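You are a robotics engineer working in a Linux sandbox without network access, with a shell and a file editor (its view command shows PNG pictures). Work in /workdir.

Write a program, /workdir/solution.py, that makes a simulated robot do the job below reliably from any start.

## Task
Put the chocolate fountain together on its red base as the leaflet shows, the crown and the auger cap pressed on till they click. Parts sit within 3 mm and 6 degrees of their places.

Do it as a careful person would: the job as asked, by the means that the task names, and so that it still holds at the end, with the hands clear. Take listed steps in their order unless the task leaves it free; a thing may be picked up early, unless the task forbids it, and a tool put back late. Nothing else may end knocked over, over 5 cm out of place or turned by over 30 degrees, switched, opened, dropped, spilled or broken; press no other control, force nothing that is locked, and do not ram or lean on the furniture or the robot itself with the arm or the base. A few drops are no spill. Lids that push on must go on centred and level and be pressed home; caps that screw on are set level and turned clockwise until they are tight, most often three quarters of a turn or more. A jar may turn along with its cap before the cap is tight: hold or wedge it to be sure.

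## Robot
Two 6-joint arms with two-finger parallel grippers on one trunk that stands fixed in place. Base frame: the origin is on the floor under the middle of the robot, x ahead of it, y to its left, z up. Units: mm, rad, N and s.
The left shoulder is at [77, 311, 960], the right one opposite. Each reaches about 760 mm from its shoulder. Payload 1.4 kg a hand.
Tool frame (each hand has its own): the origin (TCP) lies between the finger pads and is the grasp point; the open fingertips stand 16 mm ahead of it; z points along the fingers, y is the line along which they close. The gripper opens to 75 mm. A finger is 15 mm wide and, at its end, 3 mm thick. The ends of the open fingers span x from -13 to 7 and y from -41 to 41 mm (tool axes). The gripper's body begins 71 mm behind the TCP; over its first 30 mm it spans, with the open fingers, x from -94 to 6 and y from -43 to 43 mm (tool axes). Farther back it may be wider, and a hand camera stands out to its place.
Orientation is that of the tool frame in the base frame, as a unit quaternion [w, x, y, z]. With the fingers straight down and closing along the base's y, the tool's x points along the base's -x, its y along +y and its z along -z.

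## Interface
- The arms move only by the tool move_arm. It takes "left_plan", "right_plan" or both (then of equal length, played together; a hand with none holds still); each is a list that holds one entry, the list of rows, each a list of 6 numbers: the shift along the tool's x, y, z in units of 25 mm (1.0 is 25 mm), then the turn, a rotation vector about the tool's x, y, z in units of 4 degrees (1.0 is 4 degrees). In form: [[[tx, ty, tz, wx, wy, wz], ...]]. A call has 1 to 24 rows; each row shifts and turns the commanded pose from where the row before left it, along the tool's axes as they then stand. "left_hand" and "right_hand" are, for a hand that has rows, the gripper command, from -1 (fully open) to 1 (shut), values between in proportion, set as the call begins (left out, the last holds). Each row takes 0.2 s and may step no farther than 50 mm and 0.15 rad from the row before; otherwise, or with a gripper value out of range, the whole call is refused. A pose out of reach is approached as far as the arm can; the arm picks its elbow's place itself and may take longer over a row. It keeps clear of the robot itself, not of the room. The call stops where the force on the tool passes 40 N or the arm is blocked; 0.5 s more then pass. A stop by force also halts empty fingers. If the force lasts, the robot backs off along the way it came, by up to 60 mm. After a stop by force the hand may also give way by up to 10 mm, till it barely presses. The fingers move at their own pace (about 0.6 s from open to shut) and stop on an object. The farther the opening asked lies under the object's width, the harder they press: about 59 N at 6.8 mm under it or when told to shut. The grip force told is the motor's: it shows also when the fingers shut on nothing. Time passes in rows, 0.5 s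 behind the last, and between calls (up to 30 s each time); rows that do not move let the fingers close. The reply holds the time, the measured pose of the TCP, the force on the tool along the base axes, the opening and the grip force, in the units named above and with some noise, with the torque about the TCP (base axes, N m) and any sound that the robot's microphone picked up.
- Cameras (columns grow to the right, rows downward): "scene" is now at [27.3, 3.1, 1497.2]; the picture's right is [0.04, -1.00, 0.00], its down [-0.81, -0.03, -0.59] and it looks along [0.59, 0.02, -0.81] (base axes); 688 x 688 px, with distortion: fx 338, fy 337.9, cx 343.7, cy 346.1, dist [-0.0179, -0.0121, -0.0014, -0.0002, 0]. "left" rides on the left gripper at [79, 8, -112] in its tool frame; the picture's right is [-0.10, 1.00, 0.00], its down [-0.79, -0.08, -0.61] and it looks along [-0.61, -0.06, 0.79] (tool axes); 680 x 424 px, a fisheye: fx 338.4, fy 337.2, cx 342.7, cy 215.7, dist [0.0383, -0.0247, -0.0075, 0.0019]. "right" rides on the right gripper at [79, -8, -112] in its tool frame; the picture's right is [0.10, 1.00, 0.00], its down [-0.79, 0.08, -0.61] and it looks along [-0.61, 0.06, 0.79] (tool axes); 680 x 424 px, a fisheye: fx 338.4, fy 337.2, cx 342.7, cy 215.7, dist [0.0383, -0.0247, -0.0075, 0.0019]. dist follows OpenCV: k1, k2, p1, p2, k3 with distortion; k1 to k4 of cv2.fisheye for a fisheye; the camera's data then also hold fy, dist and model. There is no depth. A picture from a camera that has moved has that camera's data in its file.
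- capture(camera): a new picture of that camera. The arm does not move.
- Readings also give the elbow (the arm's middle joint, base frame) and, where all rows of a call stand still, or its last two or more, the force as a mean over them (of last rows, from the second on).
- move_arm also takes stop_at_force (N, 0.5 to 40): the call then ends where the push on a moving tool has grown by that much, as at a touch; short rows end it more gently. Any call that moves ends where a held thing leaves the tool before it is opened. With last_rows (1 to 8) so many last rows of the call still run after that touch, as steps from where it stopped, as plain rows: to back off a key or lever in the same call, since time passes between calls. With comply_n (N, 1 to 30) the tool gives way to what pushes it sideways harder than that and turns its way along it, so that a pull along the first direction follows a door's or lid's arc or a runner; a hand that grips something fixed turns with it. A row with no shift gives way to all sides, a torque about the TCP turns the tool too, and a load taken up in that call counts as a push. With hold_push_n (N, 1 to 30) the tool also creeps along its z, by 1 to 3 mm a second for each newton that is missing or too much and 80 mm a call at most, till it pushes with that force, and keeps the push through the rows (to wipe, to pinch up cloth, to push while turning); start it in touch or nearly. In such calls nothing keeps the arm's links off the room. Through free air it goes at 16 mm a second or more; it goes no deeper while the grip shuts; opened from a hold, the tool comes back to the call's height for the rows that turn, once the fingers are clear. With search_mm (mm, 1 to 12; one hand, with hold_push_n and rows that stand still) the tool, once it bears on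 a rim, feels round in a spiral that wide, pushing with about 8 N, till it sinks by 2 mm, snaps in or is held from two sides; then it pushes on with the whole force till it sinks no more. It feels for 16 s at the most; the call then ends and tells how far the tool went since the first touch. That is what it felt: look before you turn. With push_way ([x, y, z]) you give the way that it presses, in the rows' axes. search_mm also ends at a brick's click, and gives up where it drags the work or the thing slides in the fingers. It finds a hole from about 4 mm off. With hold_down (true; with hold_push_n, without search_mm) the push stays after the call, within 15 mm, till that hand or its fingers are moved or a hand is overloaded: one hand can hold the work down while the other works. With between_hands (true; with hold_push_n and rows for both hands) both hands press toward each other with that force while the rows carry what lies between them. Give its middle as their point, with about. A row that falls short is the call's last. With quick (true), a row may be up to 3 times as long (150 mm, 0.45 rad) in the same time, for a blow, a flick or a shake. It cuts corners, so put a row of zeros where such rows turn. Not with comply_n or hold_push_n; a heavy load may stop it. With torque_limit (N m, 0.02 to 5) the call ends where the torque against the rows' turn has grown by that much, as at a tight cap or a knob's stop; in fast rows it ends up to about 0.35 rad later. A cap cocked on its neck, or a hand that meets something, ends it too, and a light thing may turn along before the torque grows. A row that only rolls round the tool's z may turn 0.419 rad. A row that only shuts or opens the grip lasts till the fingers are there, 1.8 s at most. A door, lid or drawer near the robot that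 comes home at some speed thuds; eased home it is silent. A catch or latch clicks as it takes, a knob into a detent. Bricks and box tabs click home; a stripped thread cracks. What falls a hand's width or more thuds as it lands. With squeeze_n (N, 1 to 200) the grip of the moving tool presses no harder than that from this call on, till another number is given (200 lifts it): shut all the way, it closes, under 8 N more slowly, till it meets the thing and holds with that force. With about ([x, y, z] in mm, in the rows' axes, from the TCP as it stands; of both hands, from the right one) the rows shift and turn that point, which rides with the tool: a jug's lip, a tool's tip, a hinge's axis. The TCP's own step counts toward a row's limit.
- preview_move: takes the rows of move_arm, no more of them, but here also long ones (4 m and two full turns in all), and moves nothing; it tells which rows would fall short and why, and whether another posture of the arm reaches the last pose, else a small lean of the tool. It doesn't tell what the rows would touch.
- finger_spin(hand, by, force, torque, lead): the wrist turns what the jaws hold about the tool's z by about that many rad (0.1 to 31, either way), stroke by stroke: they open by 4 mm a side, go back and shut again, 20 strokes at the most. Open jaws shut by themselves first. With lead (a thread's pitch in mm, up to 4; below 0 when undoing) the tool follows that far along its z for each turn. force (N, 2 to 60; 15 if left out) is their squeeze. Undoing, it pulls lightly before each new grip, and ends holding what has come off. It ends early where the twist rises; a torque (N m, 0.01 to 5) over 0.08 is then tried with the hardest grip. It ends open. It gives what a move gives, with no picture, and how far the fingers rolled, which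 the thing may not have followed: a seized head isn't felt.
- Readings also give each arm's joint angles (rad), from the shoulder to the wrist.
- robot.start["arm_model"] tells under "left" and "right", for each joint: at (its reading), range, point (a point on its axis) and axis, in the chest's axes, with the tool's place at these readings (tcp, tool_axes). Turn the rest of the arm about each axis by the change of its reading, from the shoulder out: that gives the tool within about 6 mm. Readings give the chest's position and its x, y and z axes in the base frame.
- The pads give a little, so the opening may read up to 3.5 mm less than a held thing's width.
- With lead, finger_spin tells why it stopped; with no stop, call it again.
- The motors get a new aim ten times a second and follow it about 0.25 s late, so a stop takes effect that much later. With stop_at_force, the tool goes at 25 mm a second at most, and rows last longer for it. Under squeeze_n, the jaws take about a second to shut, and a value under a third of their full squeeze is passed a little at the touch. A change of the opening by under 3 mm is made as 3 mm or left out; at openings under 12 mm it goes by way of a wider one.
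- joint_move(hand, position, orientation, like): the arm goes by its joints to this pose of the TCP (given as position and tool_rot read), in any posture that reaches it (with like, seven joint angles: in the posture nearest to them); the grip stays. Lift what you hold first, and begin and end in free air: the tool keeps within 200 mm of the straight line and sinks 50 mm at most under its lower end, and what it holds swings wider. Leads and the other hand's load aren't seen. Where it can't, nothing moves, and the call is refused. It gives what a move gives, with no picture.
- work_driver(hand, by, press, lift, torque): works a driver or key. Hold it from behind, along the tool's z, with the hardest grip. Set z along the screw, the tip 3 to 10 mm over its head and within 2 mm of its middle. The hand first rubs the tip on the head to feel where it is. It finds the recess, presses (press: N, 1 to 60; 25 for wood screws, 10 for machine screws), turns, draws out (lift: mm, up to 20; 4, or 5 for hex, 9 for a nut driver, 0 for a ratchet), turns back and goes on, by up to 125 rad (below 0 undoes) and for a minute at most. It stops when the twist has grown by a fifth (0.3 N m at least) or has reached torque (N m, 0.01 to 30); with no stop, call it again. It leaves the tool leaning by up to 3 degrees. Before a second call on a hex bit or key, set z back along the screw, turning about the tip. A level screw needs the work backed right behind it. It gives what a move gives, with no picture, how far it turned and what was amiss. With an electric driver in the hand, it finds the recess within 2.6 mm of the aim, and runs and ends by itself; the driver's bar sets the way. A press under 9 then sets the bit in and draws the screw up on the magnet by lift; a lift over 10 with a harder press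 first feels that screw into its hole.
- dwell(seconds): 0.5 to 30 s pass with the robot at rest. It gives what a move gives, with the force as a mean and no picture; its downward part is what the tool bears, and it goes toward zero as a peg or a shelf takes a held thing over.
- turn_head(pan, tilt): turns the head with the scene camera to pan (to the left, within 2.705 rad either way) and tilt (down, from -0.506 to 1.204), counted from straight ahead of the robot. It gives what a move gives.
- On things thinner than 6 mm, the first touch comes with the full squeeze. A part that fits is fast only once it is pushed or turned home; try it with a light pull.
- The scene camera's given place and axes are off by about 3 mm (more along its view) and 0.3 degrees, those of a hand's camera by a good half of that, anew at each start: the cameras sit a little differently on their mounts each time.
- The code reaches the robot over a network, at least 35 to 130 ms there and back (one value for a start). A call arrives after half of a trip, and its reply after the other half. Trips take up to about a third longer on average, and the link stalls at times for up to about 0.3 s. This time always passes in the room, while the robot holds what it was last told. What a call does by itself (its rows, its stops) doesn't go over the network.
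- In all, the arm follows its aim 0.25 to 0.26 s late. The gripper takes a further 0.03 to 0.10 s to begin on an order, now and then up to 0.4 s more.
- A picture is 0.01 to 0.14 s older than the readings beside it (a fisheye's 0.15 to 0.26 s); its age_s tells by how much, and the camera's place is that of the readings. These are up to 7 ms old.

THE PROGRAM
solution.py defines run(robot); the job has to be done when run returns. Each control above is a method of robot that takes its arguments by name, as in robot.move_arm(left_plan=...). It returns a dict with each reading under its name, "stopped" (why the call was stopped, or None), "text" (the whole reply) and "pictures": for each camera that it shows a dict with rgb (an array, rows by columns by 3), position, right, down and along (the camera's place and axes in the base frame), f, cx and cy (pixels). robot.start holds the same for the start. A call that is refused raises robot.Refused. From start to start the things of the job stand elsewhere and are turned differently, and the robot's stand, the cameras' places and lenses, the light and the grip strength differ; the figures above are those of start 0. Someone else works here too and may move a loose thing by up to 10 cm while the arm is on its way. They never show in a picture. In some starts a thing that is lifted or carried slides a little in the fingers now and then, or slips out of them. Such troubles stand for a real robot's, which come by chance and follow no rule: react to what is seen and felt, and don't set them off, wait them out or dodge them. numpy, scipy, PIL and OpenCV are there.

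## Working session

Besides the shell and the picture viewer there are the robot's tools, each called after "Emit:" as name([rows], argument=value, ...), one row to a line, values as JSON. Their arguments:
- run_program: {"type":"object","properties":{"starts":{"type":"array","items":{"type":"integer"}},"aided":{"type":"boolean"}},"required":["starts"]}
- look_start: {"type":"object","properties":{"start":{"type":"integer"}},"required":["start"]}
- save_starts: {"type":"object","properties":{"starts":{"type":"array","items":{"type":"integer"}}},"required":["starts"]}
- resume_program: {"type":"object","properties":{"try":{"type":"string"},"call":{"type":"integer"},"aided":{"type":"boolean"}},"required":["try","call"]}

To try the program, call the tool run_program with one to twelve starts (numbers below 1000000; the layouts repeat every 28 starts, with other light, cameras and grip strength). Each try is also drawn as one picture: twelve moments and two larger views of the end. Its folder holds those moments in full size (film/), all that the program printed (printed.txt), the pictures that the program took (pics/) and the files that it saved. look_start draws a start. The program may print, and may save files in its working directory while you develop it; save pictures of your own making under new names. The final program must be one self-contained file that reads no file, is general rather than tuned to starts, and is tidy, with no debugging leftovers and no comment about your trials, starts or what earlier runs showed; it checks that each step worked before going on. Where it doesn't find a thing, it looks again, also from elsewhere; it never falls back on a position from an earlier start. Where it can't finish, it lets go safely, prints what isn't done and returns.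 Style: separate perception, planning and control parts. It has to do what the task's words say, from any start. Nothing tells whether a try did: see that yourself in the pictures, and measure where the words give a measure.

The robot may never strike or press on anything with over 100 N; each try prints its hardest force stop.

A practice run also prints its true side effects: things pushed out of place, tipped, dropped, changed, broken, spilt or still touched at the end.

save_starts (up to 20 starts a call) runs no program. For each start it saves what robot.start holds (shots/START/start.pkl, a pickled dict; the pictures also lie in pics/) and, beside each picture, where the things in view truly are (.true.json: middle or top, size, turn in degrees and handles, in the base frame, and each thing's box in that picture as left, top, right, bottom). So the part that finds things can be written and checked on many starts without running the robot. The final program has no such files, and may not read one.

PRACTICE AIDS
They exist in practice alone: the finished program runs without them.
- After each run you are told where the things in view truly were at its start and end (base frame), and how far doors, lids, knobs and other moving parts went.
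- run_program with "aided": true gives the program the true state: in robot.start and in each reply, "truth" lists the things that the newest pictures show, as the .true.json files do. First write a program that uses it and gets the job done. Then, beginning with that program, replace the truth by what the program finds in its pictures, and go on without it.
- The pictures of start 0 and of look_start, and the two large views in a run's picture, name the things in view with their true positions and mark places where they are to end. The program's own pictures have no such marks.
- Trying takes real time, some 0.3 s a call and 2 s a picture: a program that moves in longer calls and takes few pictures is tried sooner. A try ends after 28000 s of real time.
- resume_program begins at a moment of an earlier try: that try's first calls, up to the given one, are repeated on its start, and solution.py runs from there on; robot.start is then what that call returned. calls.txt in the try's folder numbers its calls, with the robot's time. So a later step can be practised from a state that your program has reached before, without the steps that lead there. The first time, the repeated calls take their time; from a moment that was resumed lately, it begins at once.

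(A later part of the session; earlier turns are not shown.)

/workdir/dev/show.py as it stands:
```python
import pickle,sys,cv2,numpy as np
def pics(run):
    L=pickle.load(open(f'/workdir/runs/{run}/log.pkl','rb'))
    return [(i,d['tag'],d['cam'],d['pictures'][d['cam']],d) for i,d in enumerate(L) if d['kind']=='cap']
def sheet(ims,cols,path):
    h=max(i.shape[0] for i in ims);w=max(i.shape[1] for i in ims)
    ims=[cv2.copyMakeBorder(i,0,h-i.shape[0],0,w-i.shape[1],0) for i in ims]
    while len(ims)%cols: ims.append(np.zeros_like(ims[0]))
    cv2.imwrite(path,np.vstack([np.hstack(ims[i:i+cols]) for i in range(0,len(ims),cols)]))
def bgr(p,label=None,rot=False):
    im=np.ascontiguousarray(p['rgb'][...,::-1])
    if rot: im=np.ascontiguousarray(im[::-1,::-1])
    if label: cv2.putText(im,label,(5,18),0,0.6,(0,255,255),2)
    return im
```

View /workdir/dev/s0.png

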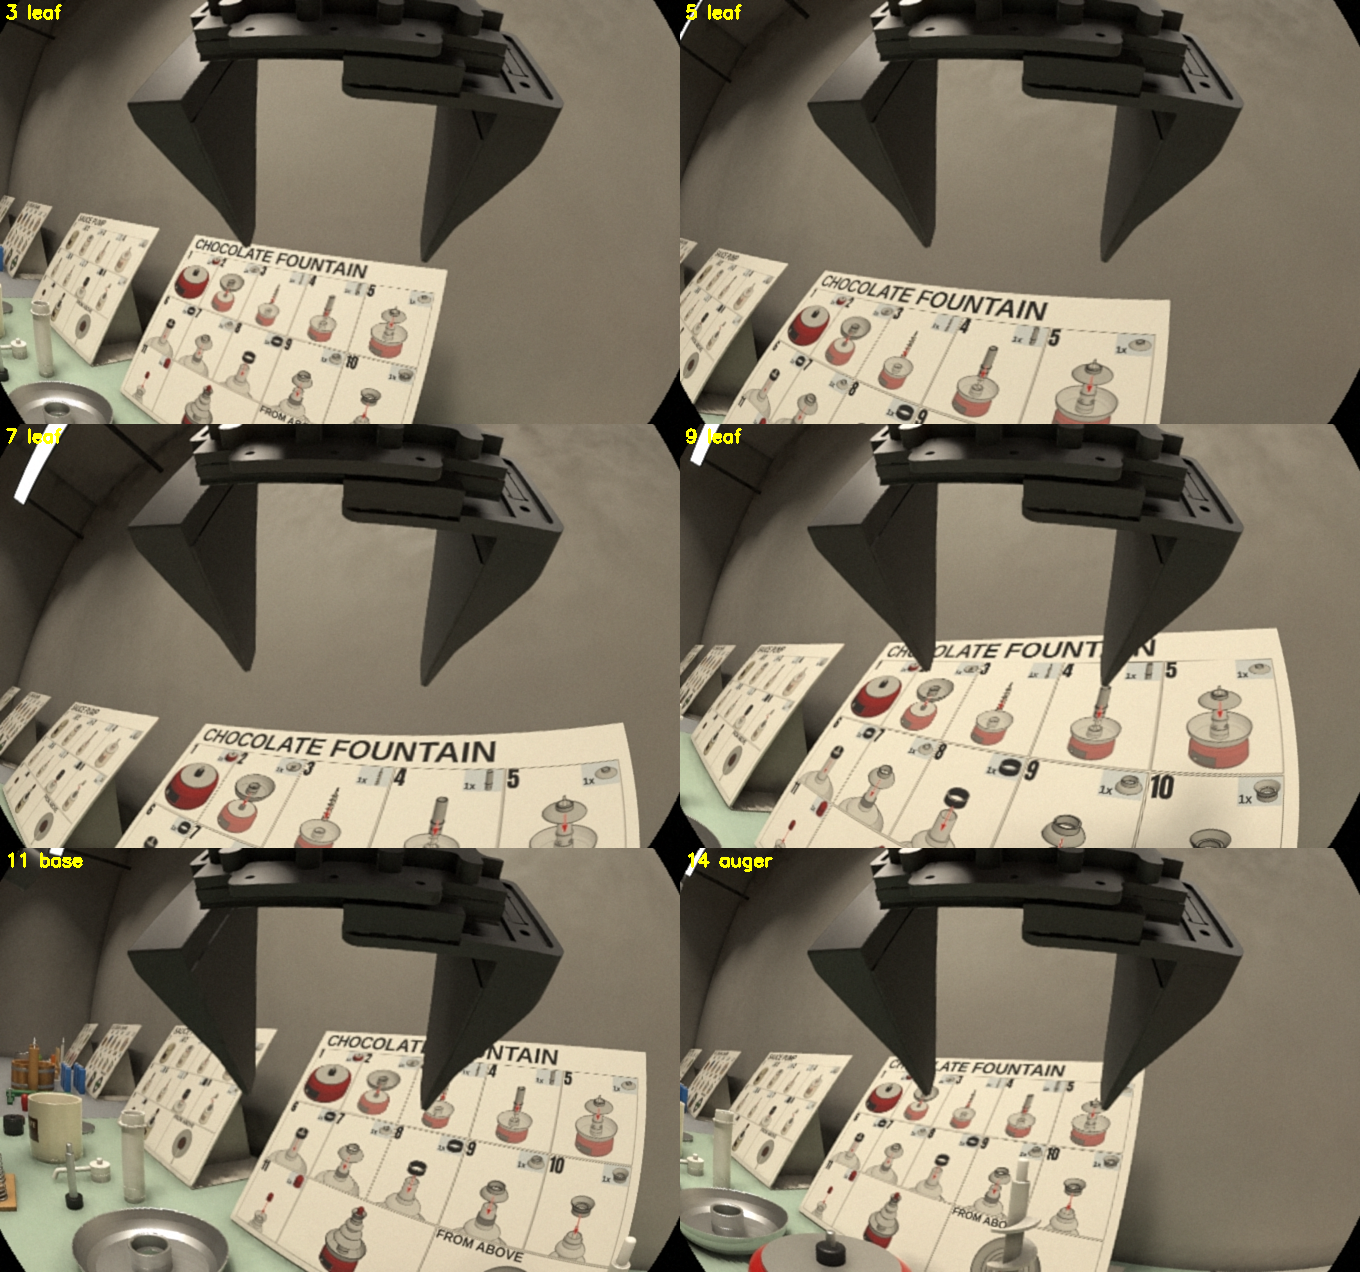

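View /workdir/dev/s1.png

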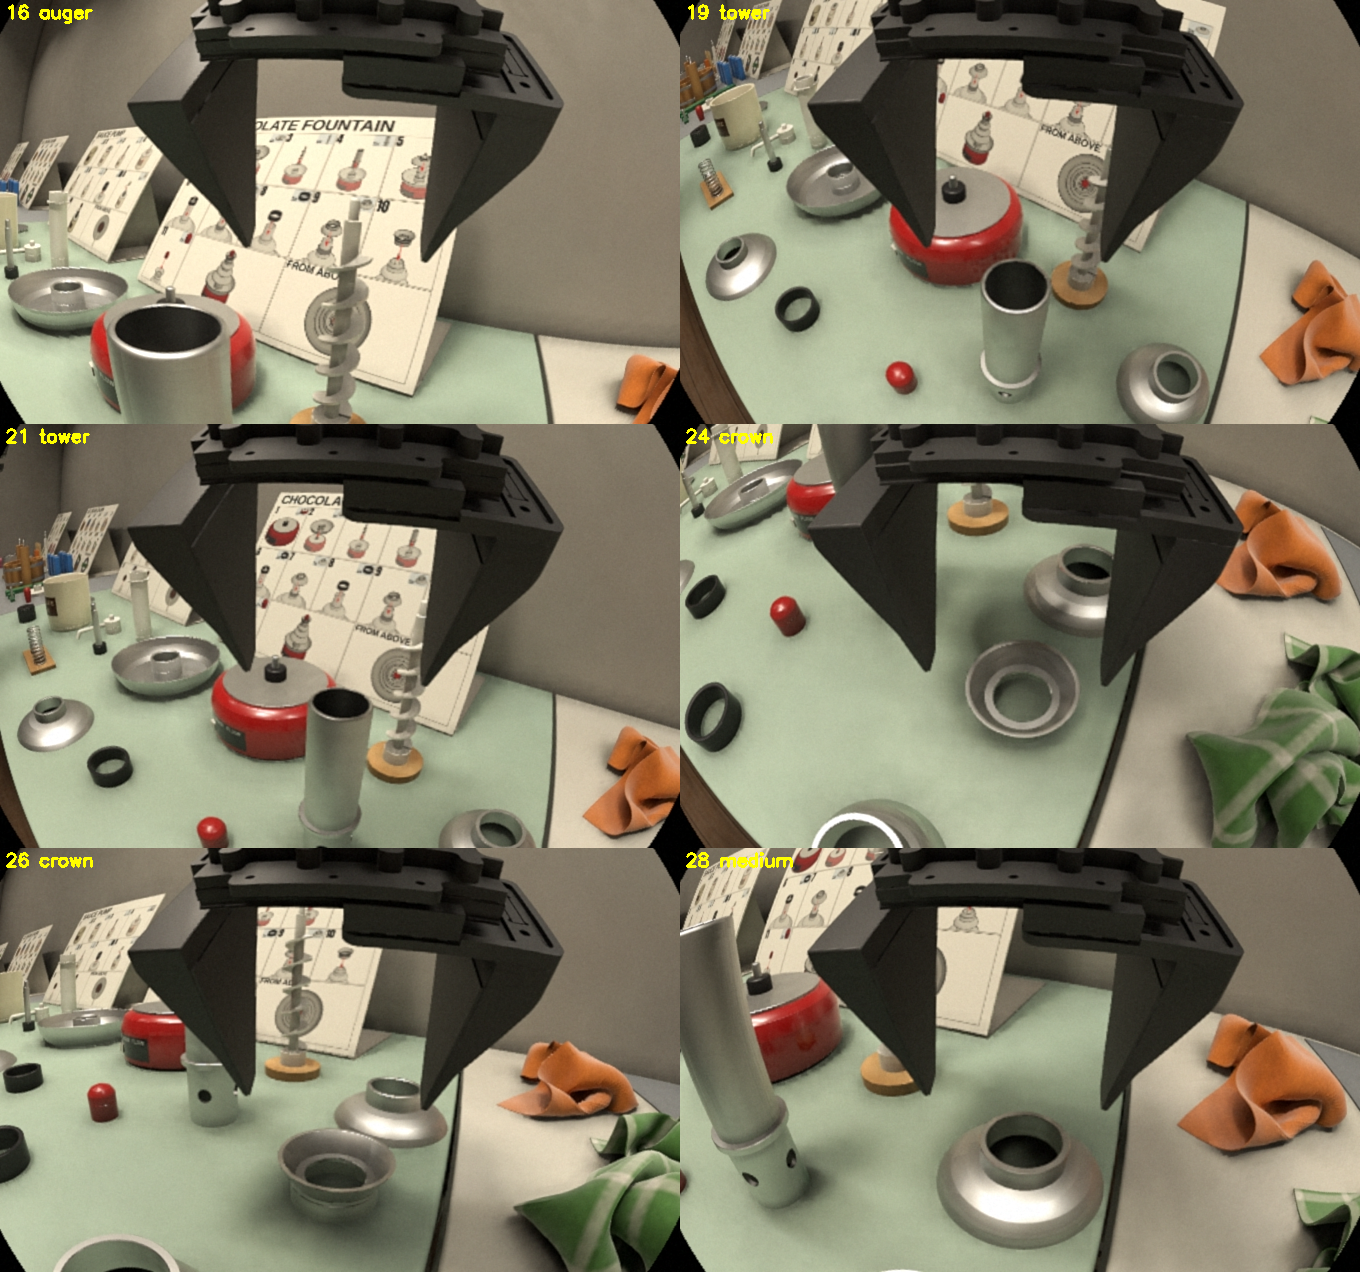

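View /workdir/dev/s2.png

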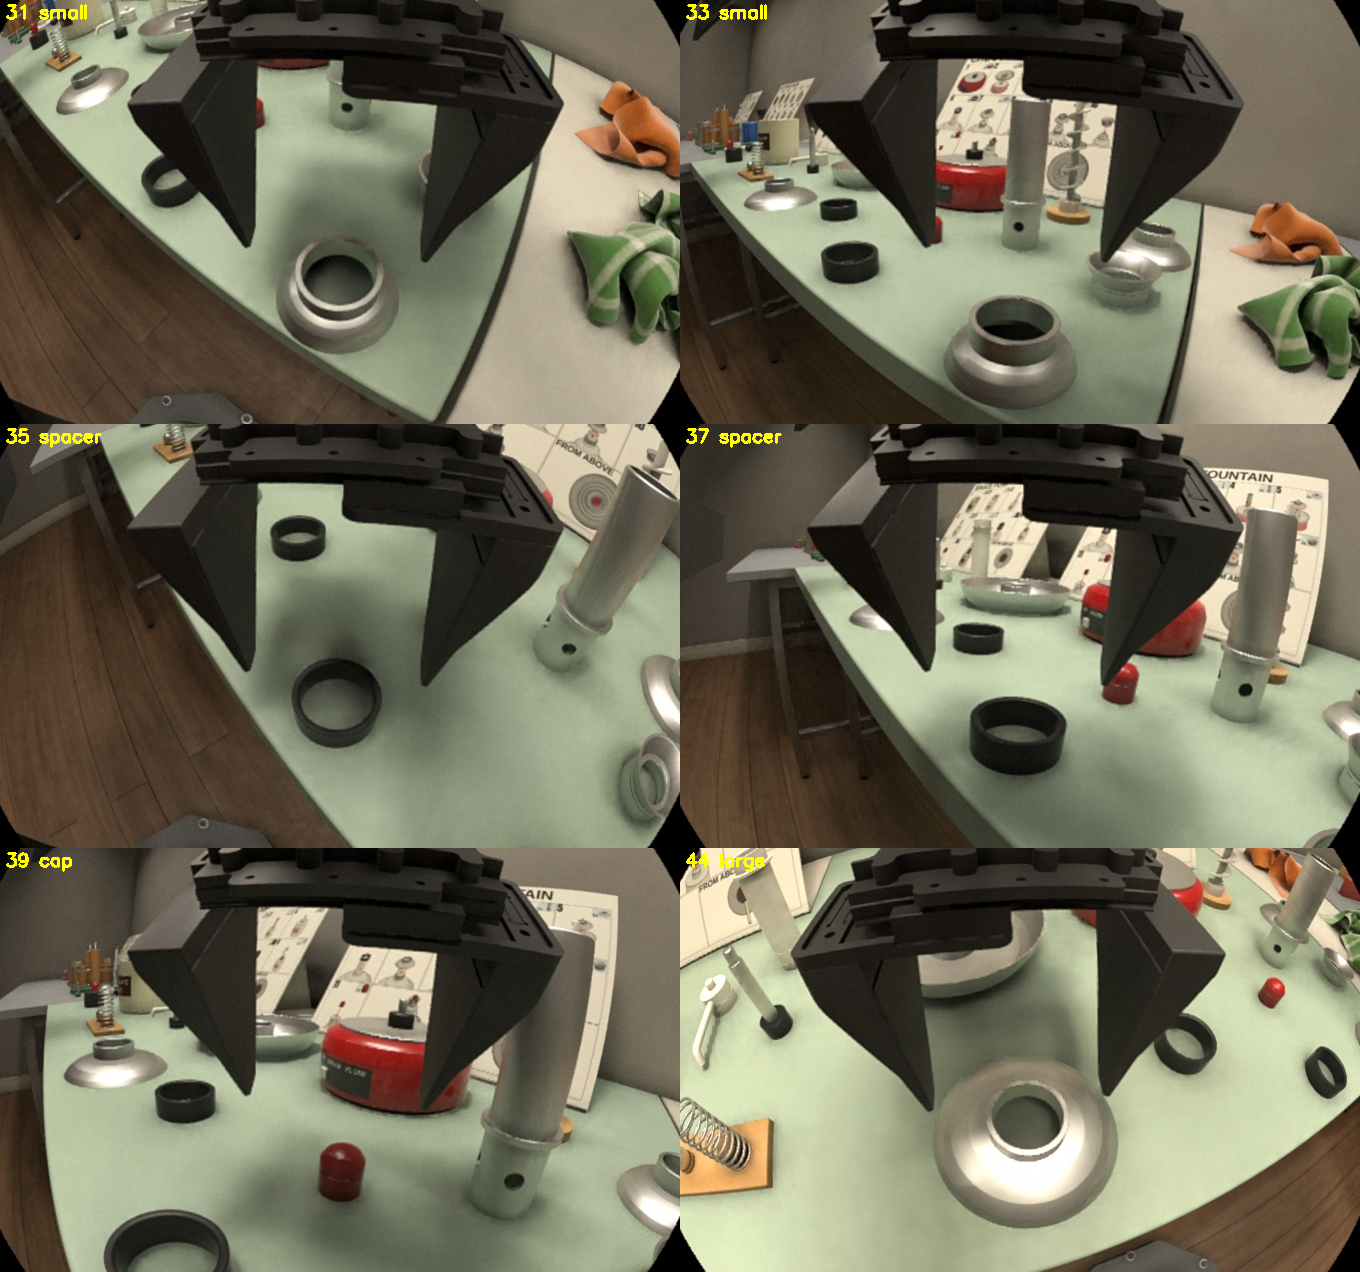

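View /workdir/dev/s3.png

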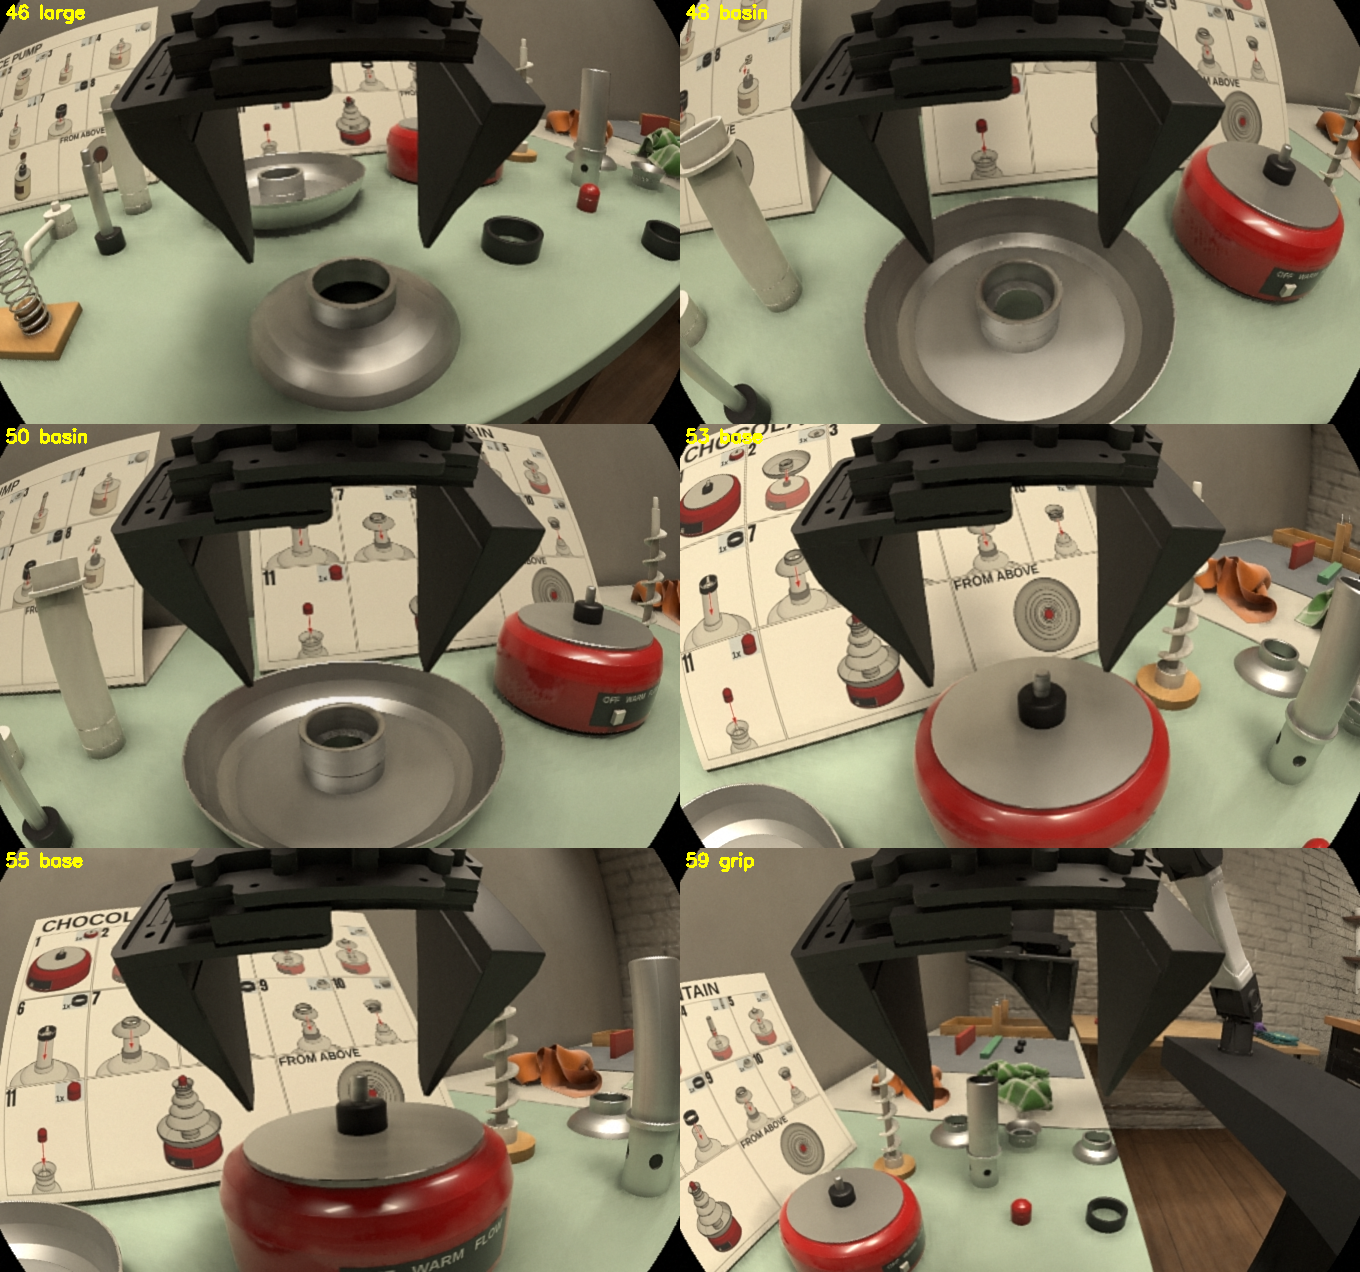

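View /workdir/dev/s4.png

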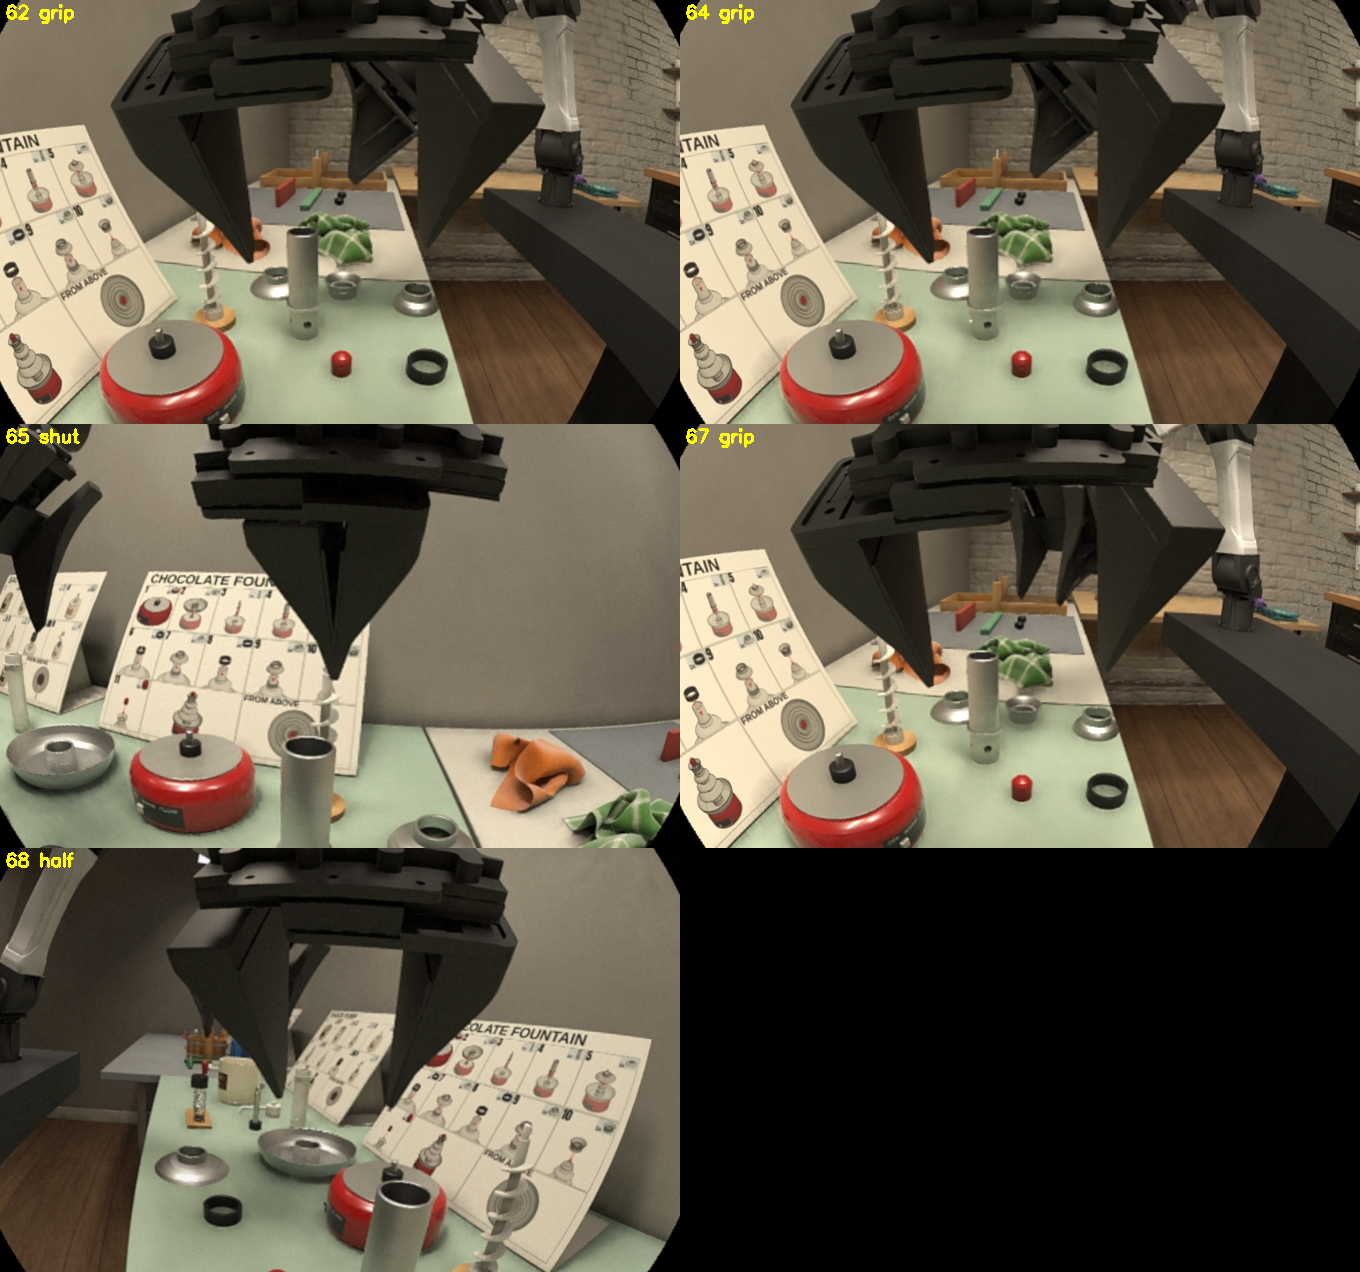

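```bash
cd /workdir; python3 - <<'E'
import sys;sys.path.insert(0,'dev')
from show import *
P={p[0]:p[3] for p in pics('005_start0')}
def crop(i,x,y,w,h,k):
    im=bgr(P[i],None,True)[y:y+h,x:x+w]
    im=(255*(im/255.)**0.75).astype(np.uint8)
    return cv2.resize(im,None,fx=k,fy=k,interpolation=cv2.INTER_CUBIC)
ims=[crop(48,265,240,150,125,3),crop(50,265,260,150,125,3),crop(55,290,200,150,125,3),
crop(24,270,205,150,125,3),crop(26,260,265,150,125,3),crop(39,265,270,150,125,3),
crop(33,255,285,150,125,3),crop(39,440,255,150,125,3),crop(16,90,290,150,125,3)]
sheet(ims,3,'dev/a.png')
ims=[crop(16,290,180,110,244,3),crop(14,280,290,110,134,5),crop(53,430,40,110,260,3),crop(55,130,200,110,140,4)]
sheet(ims,4,'dev/b.png')
E
```

```text
(no output)
```

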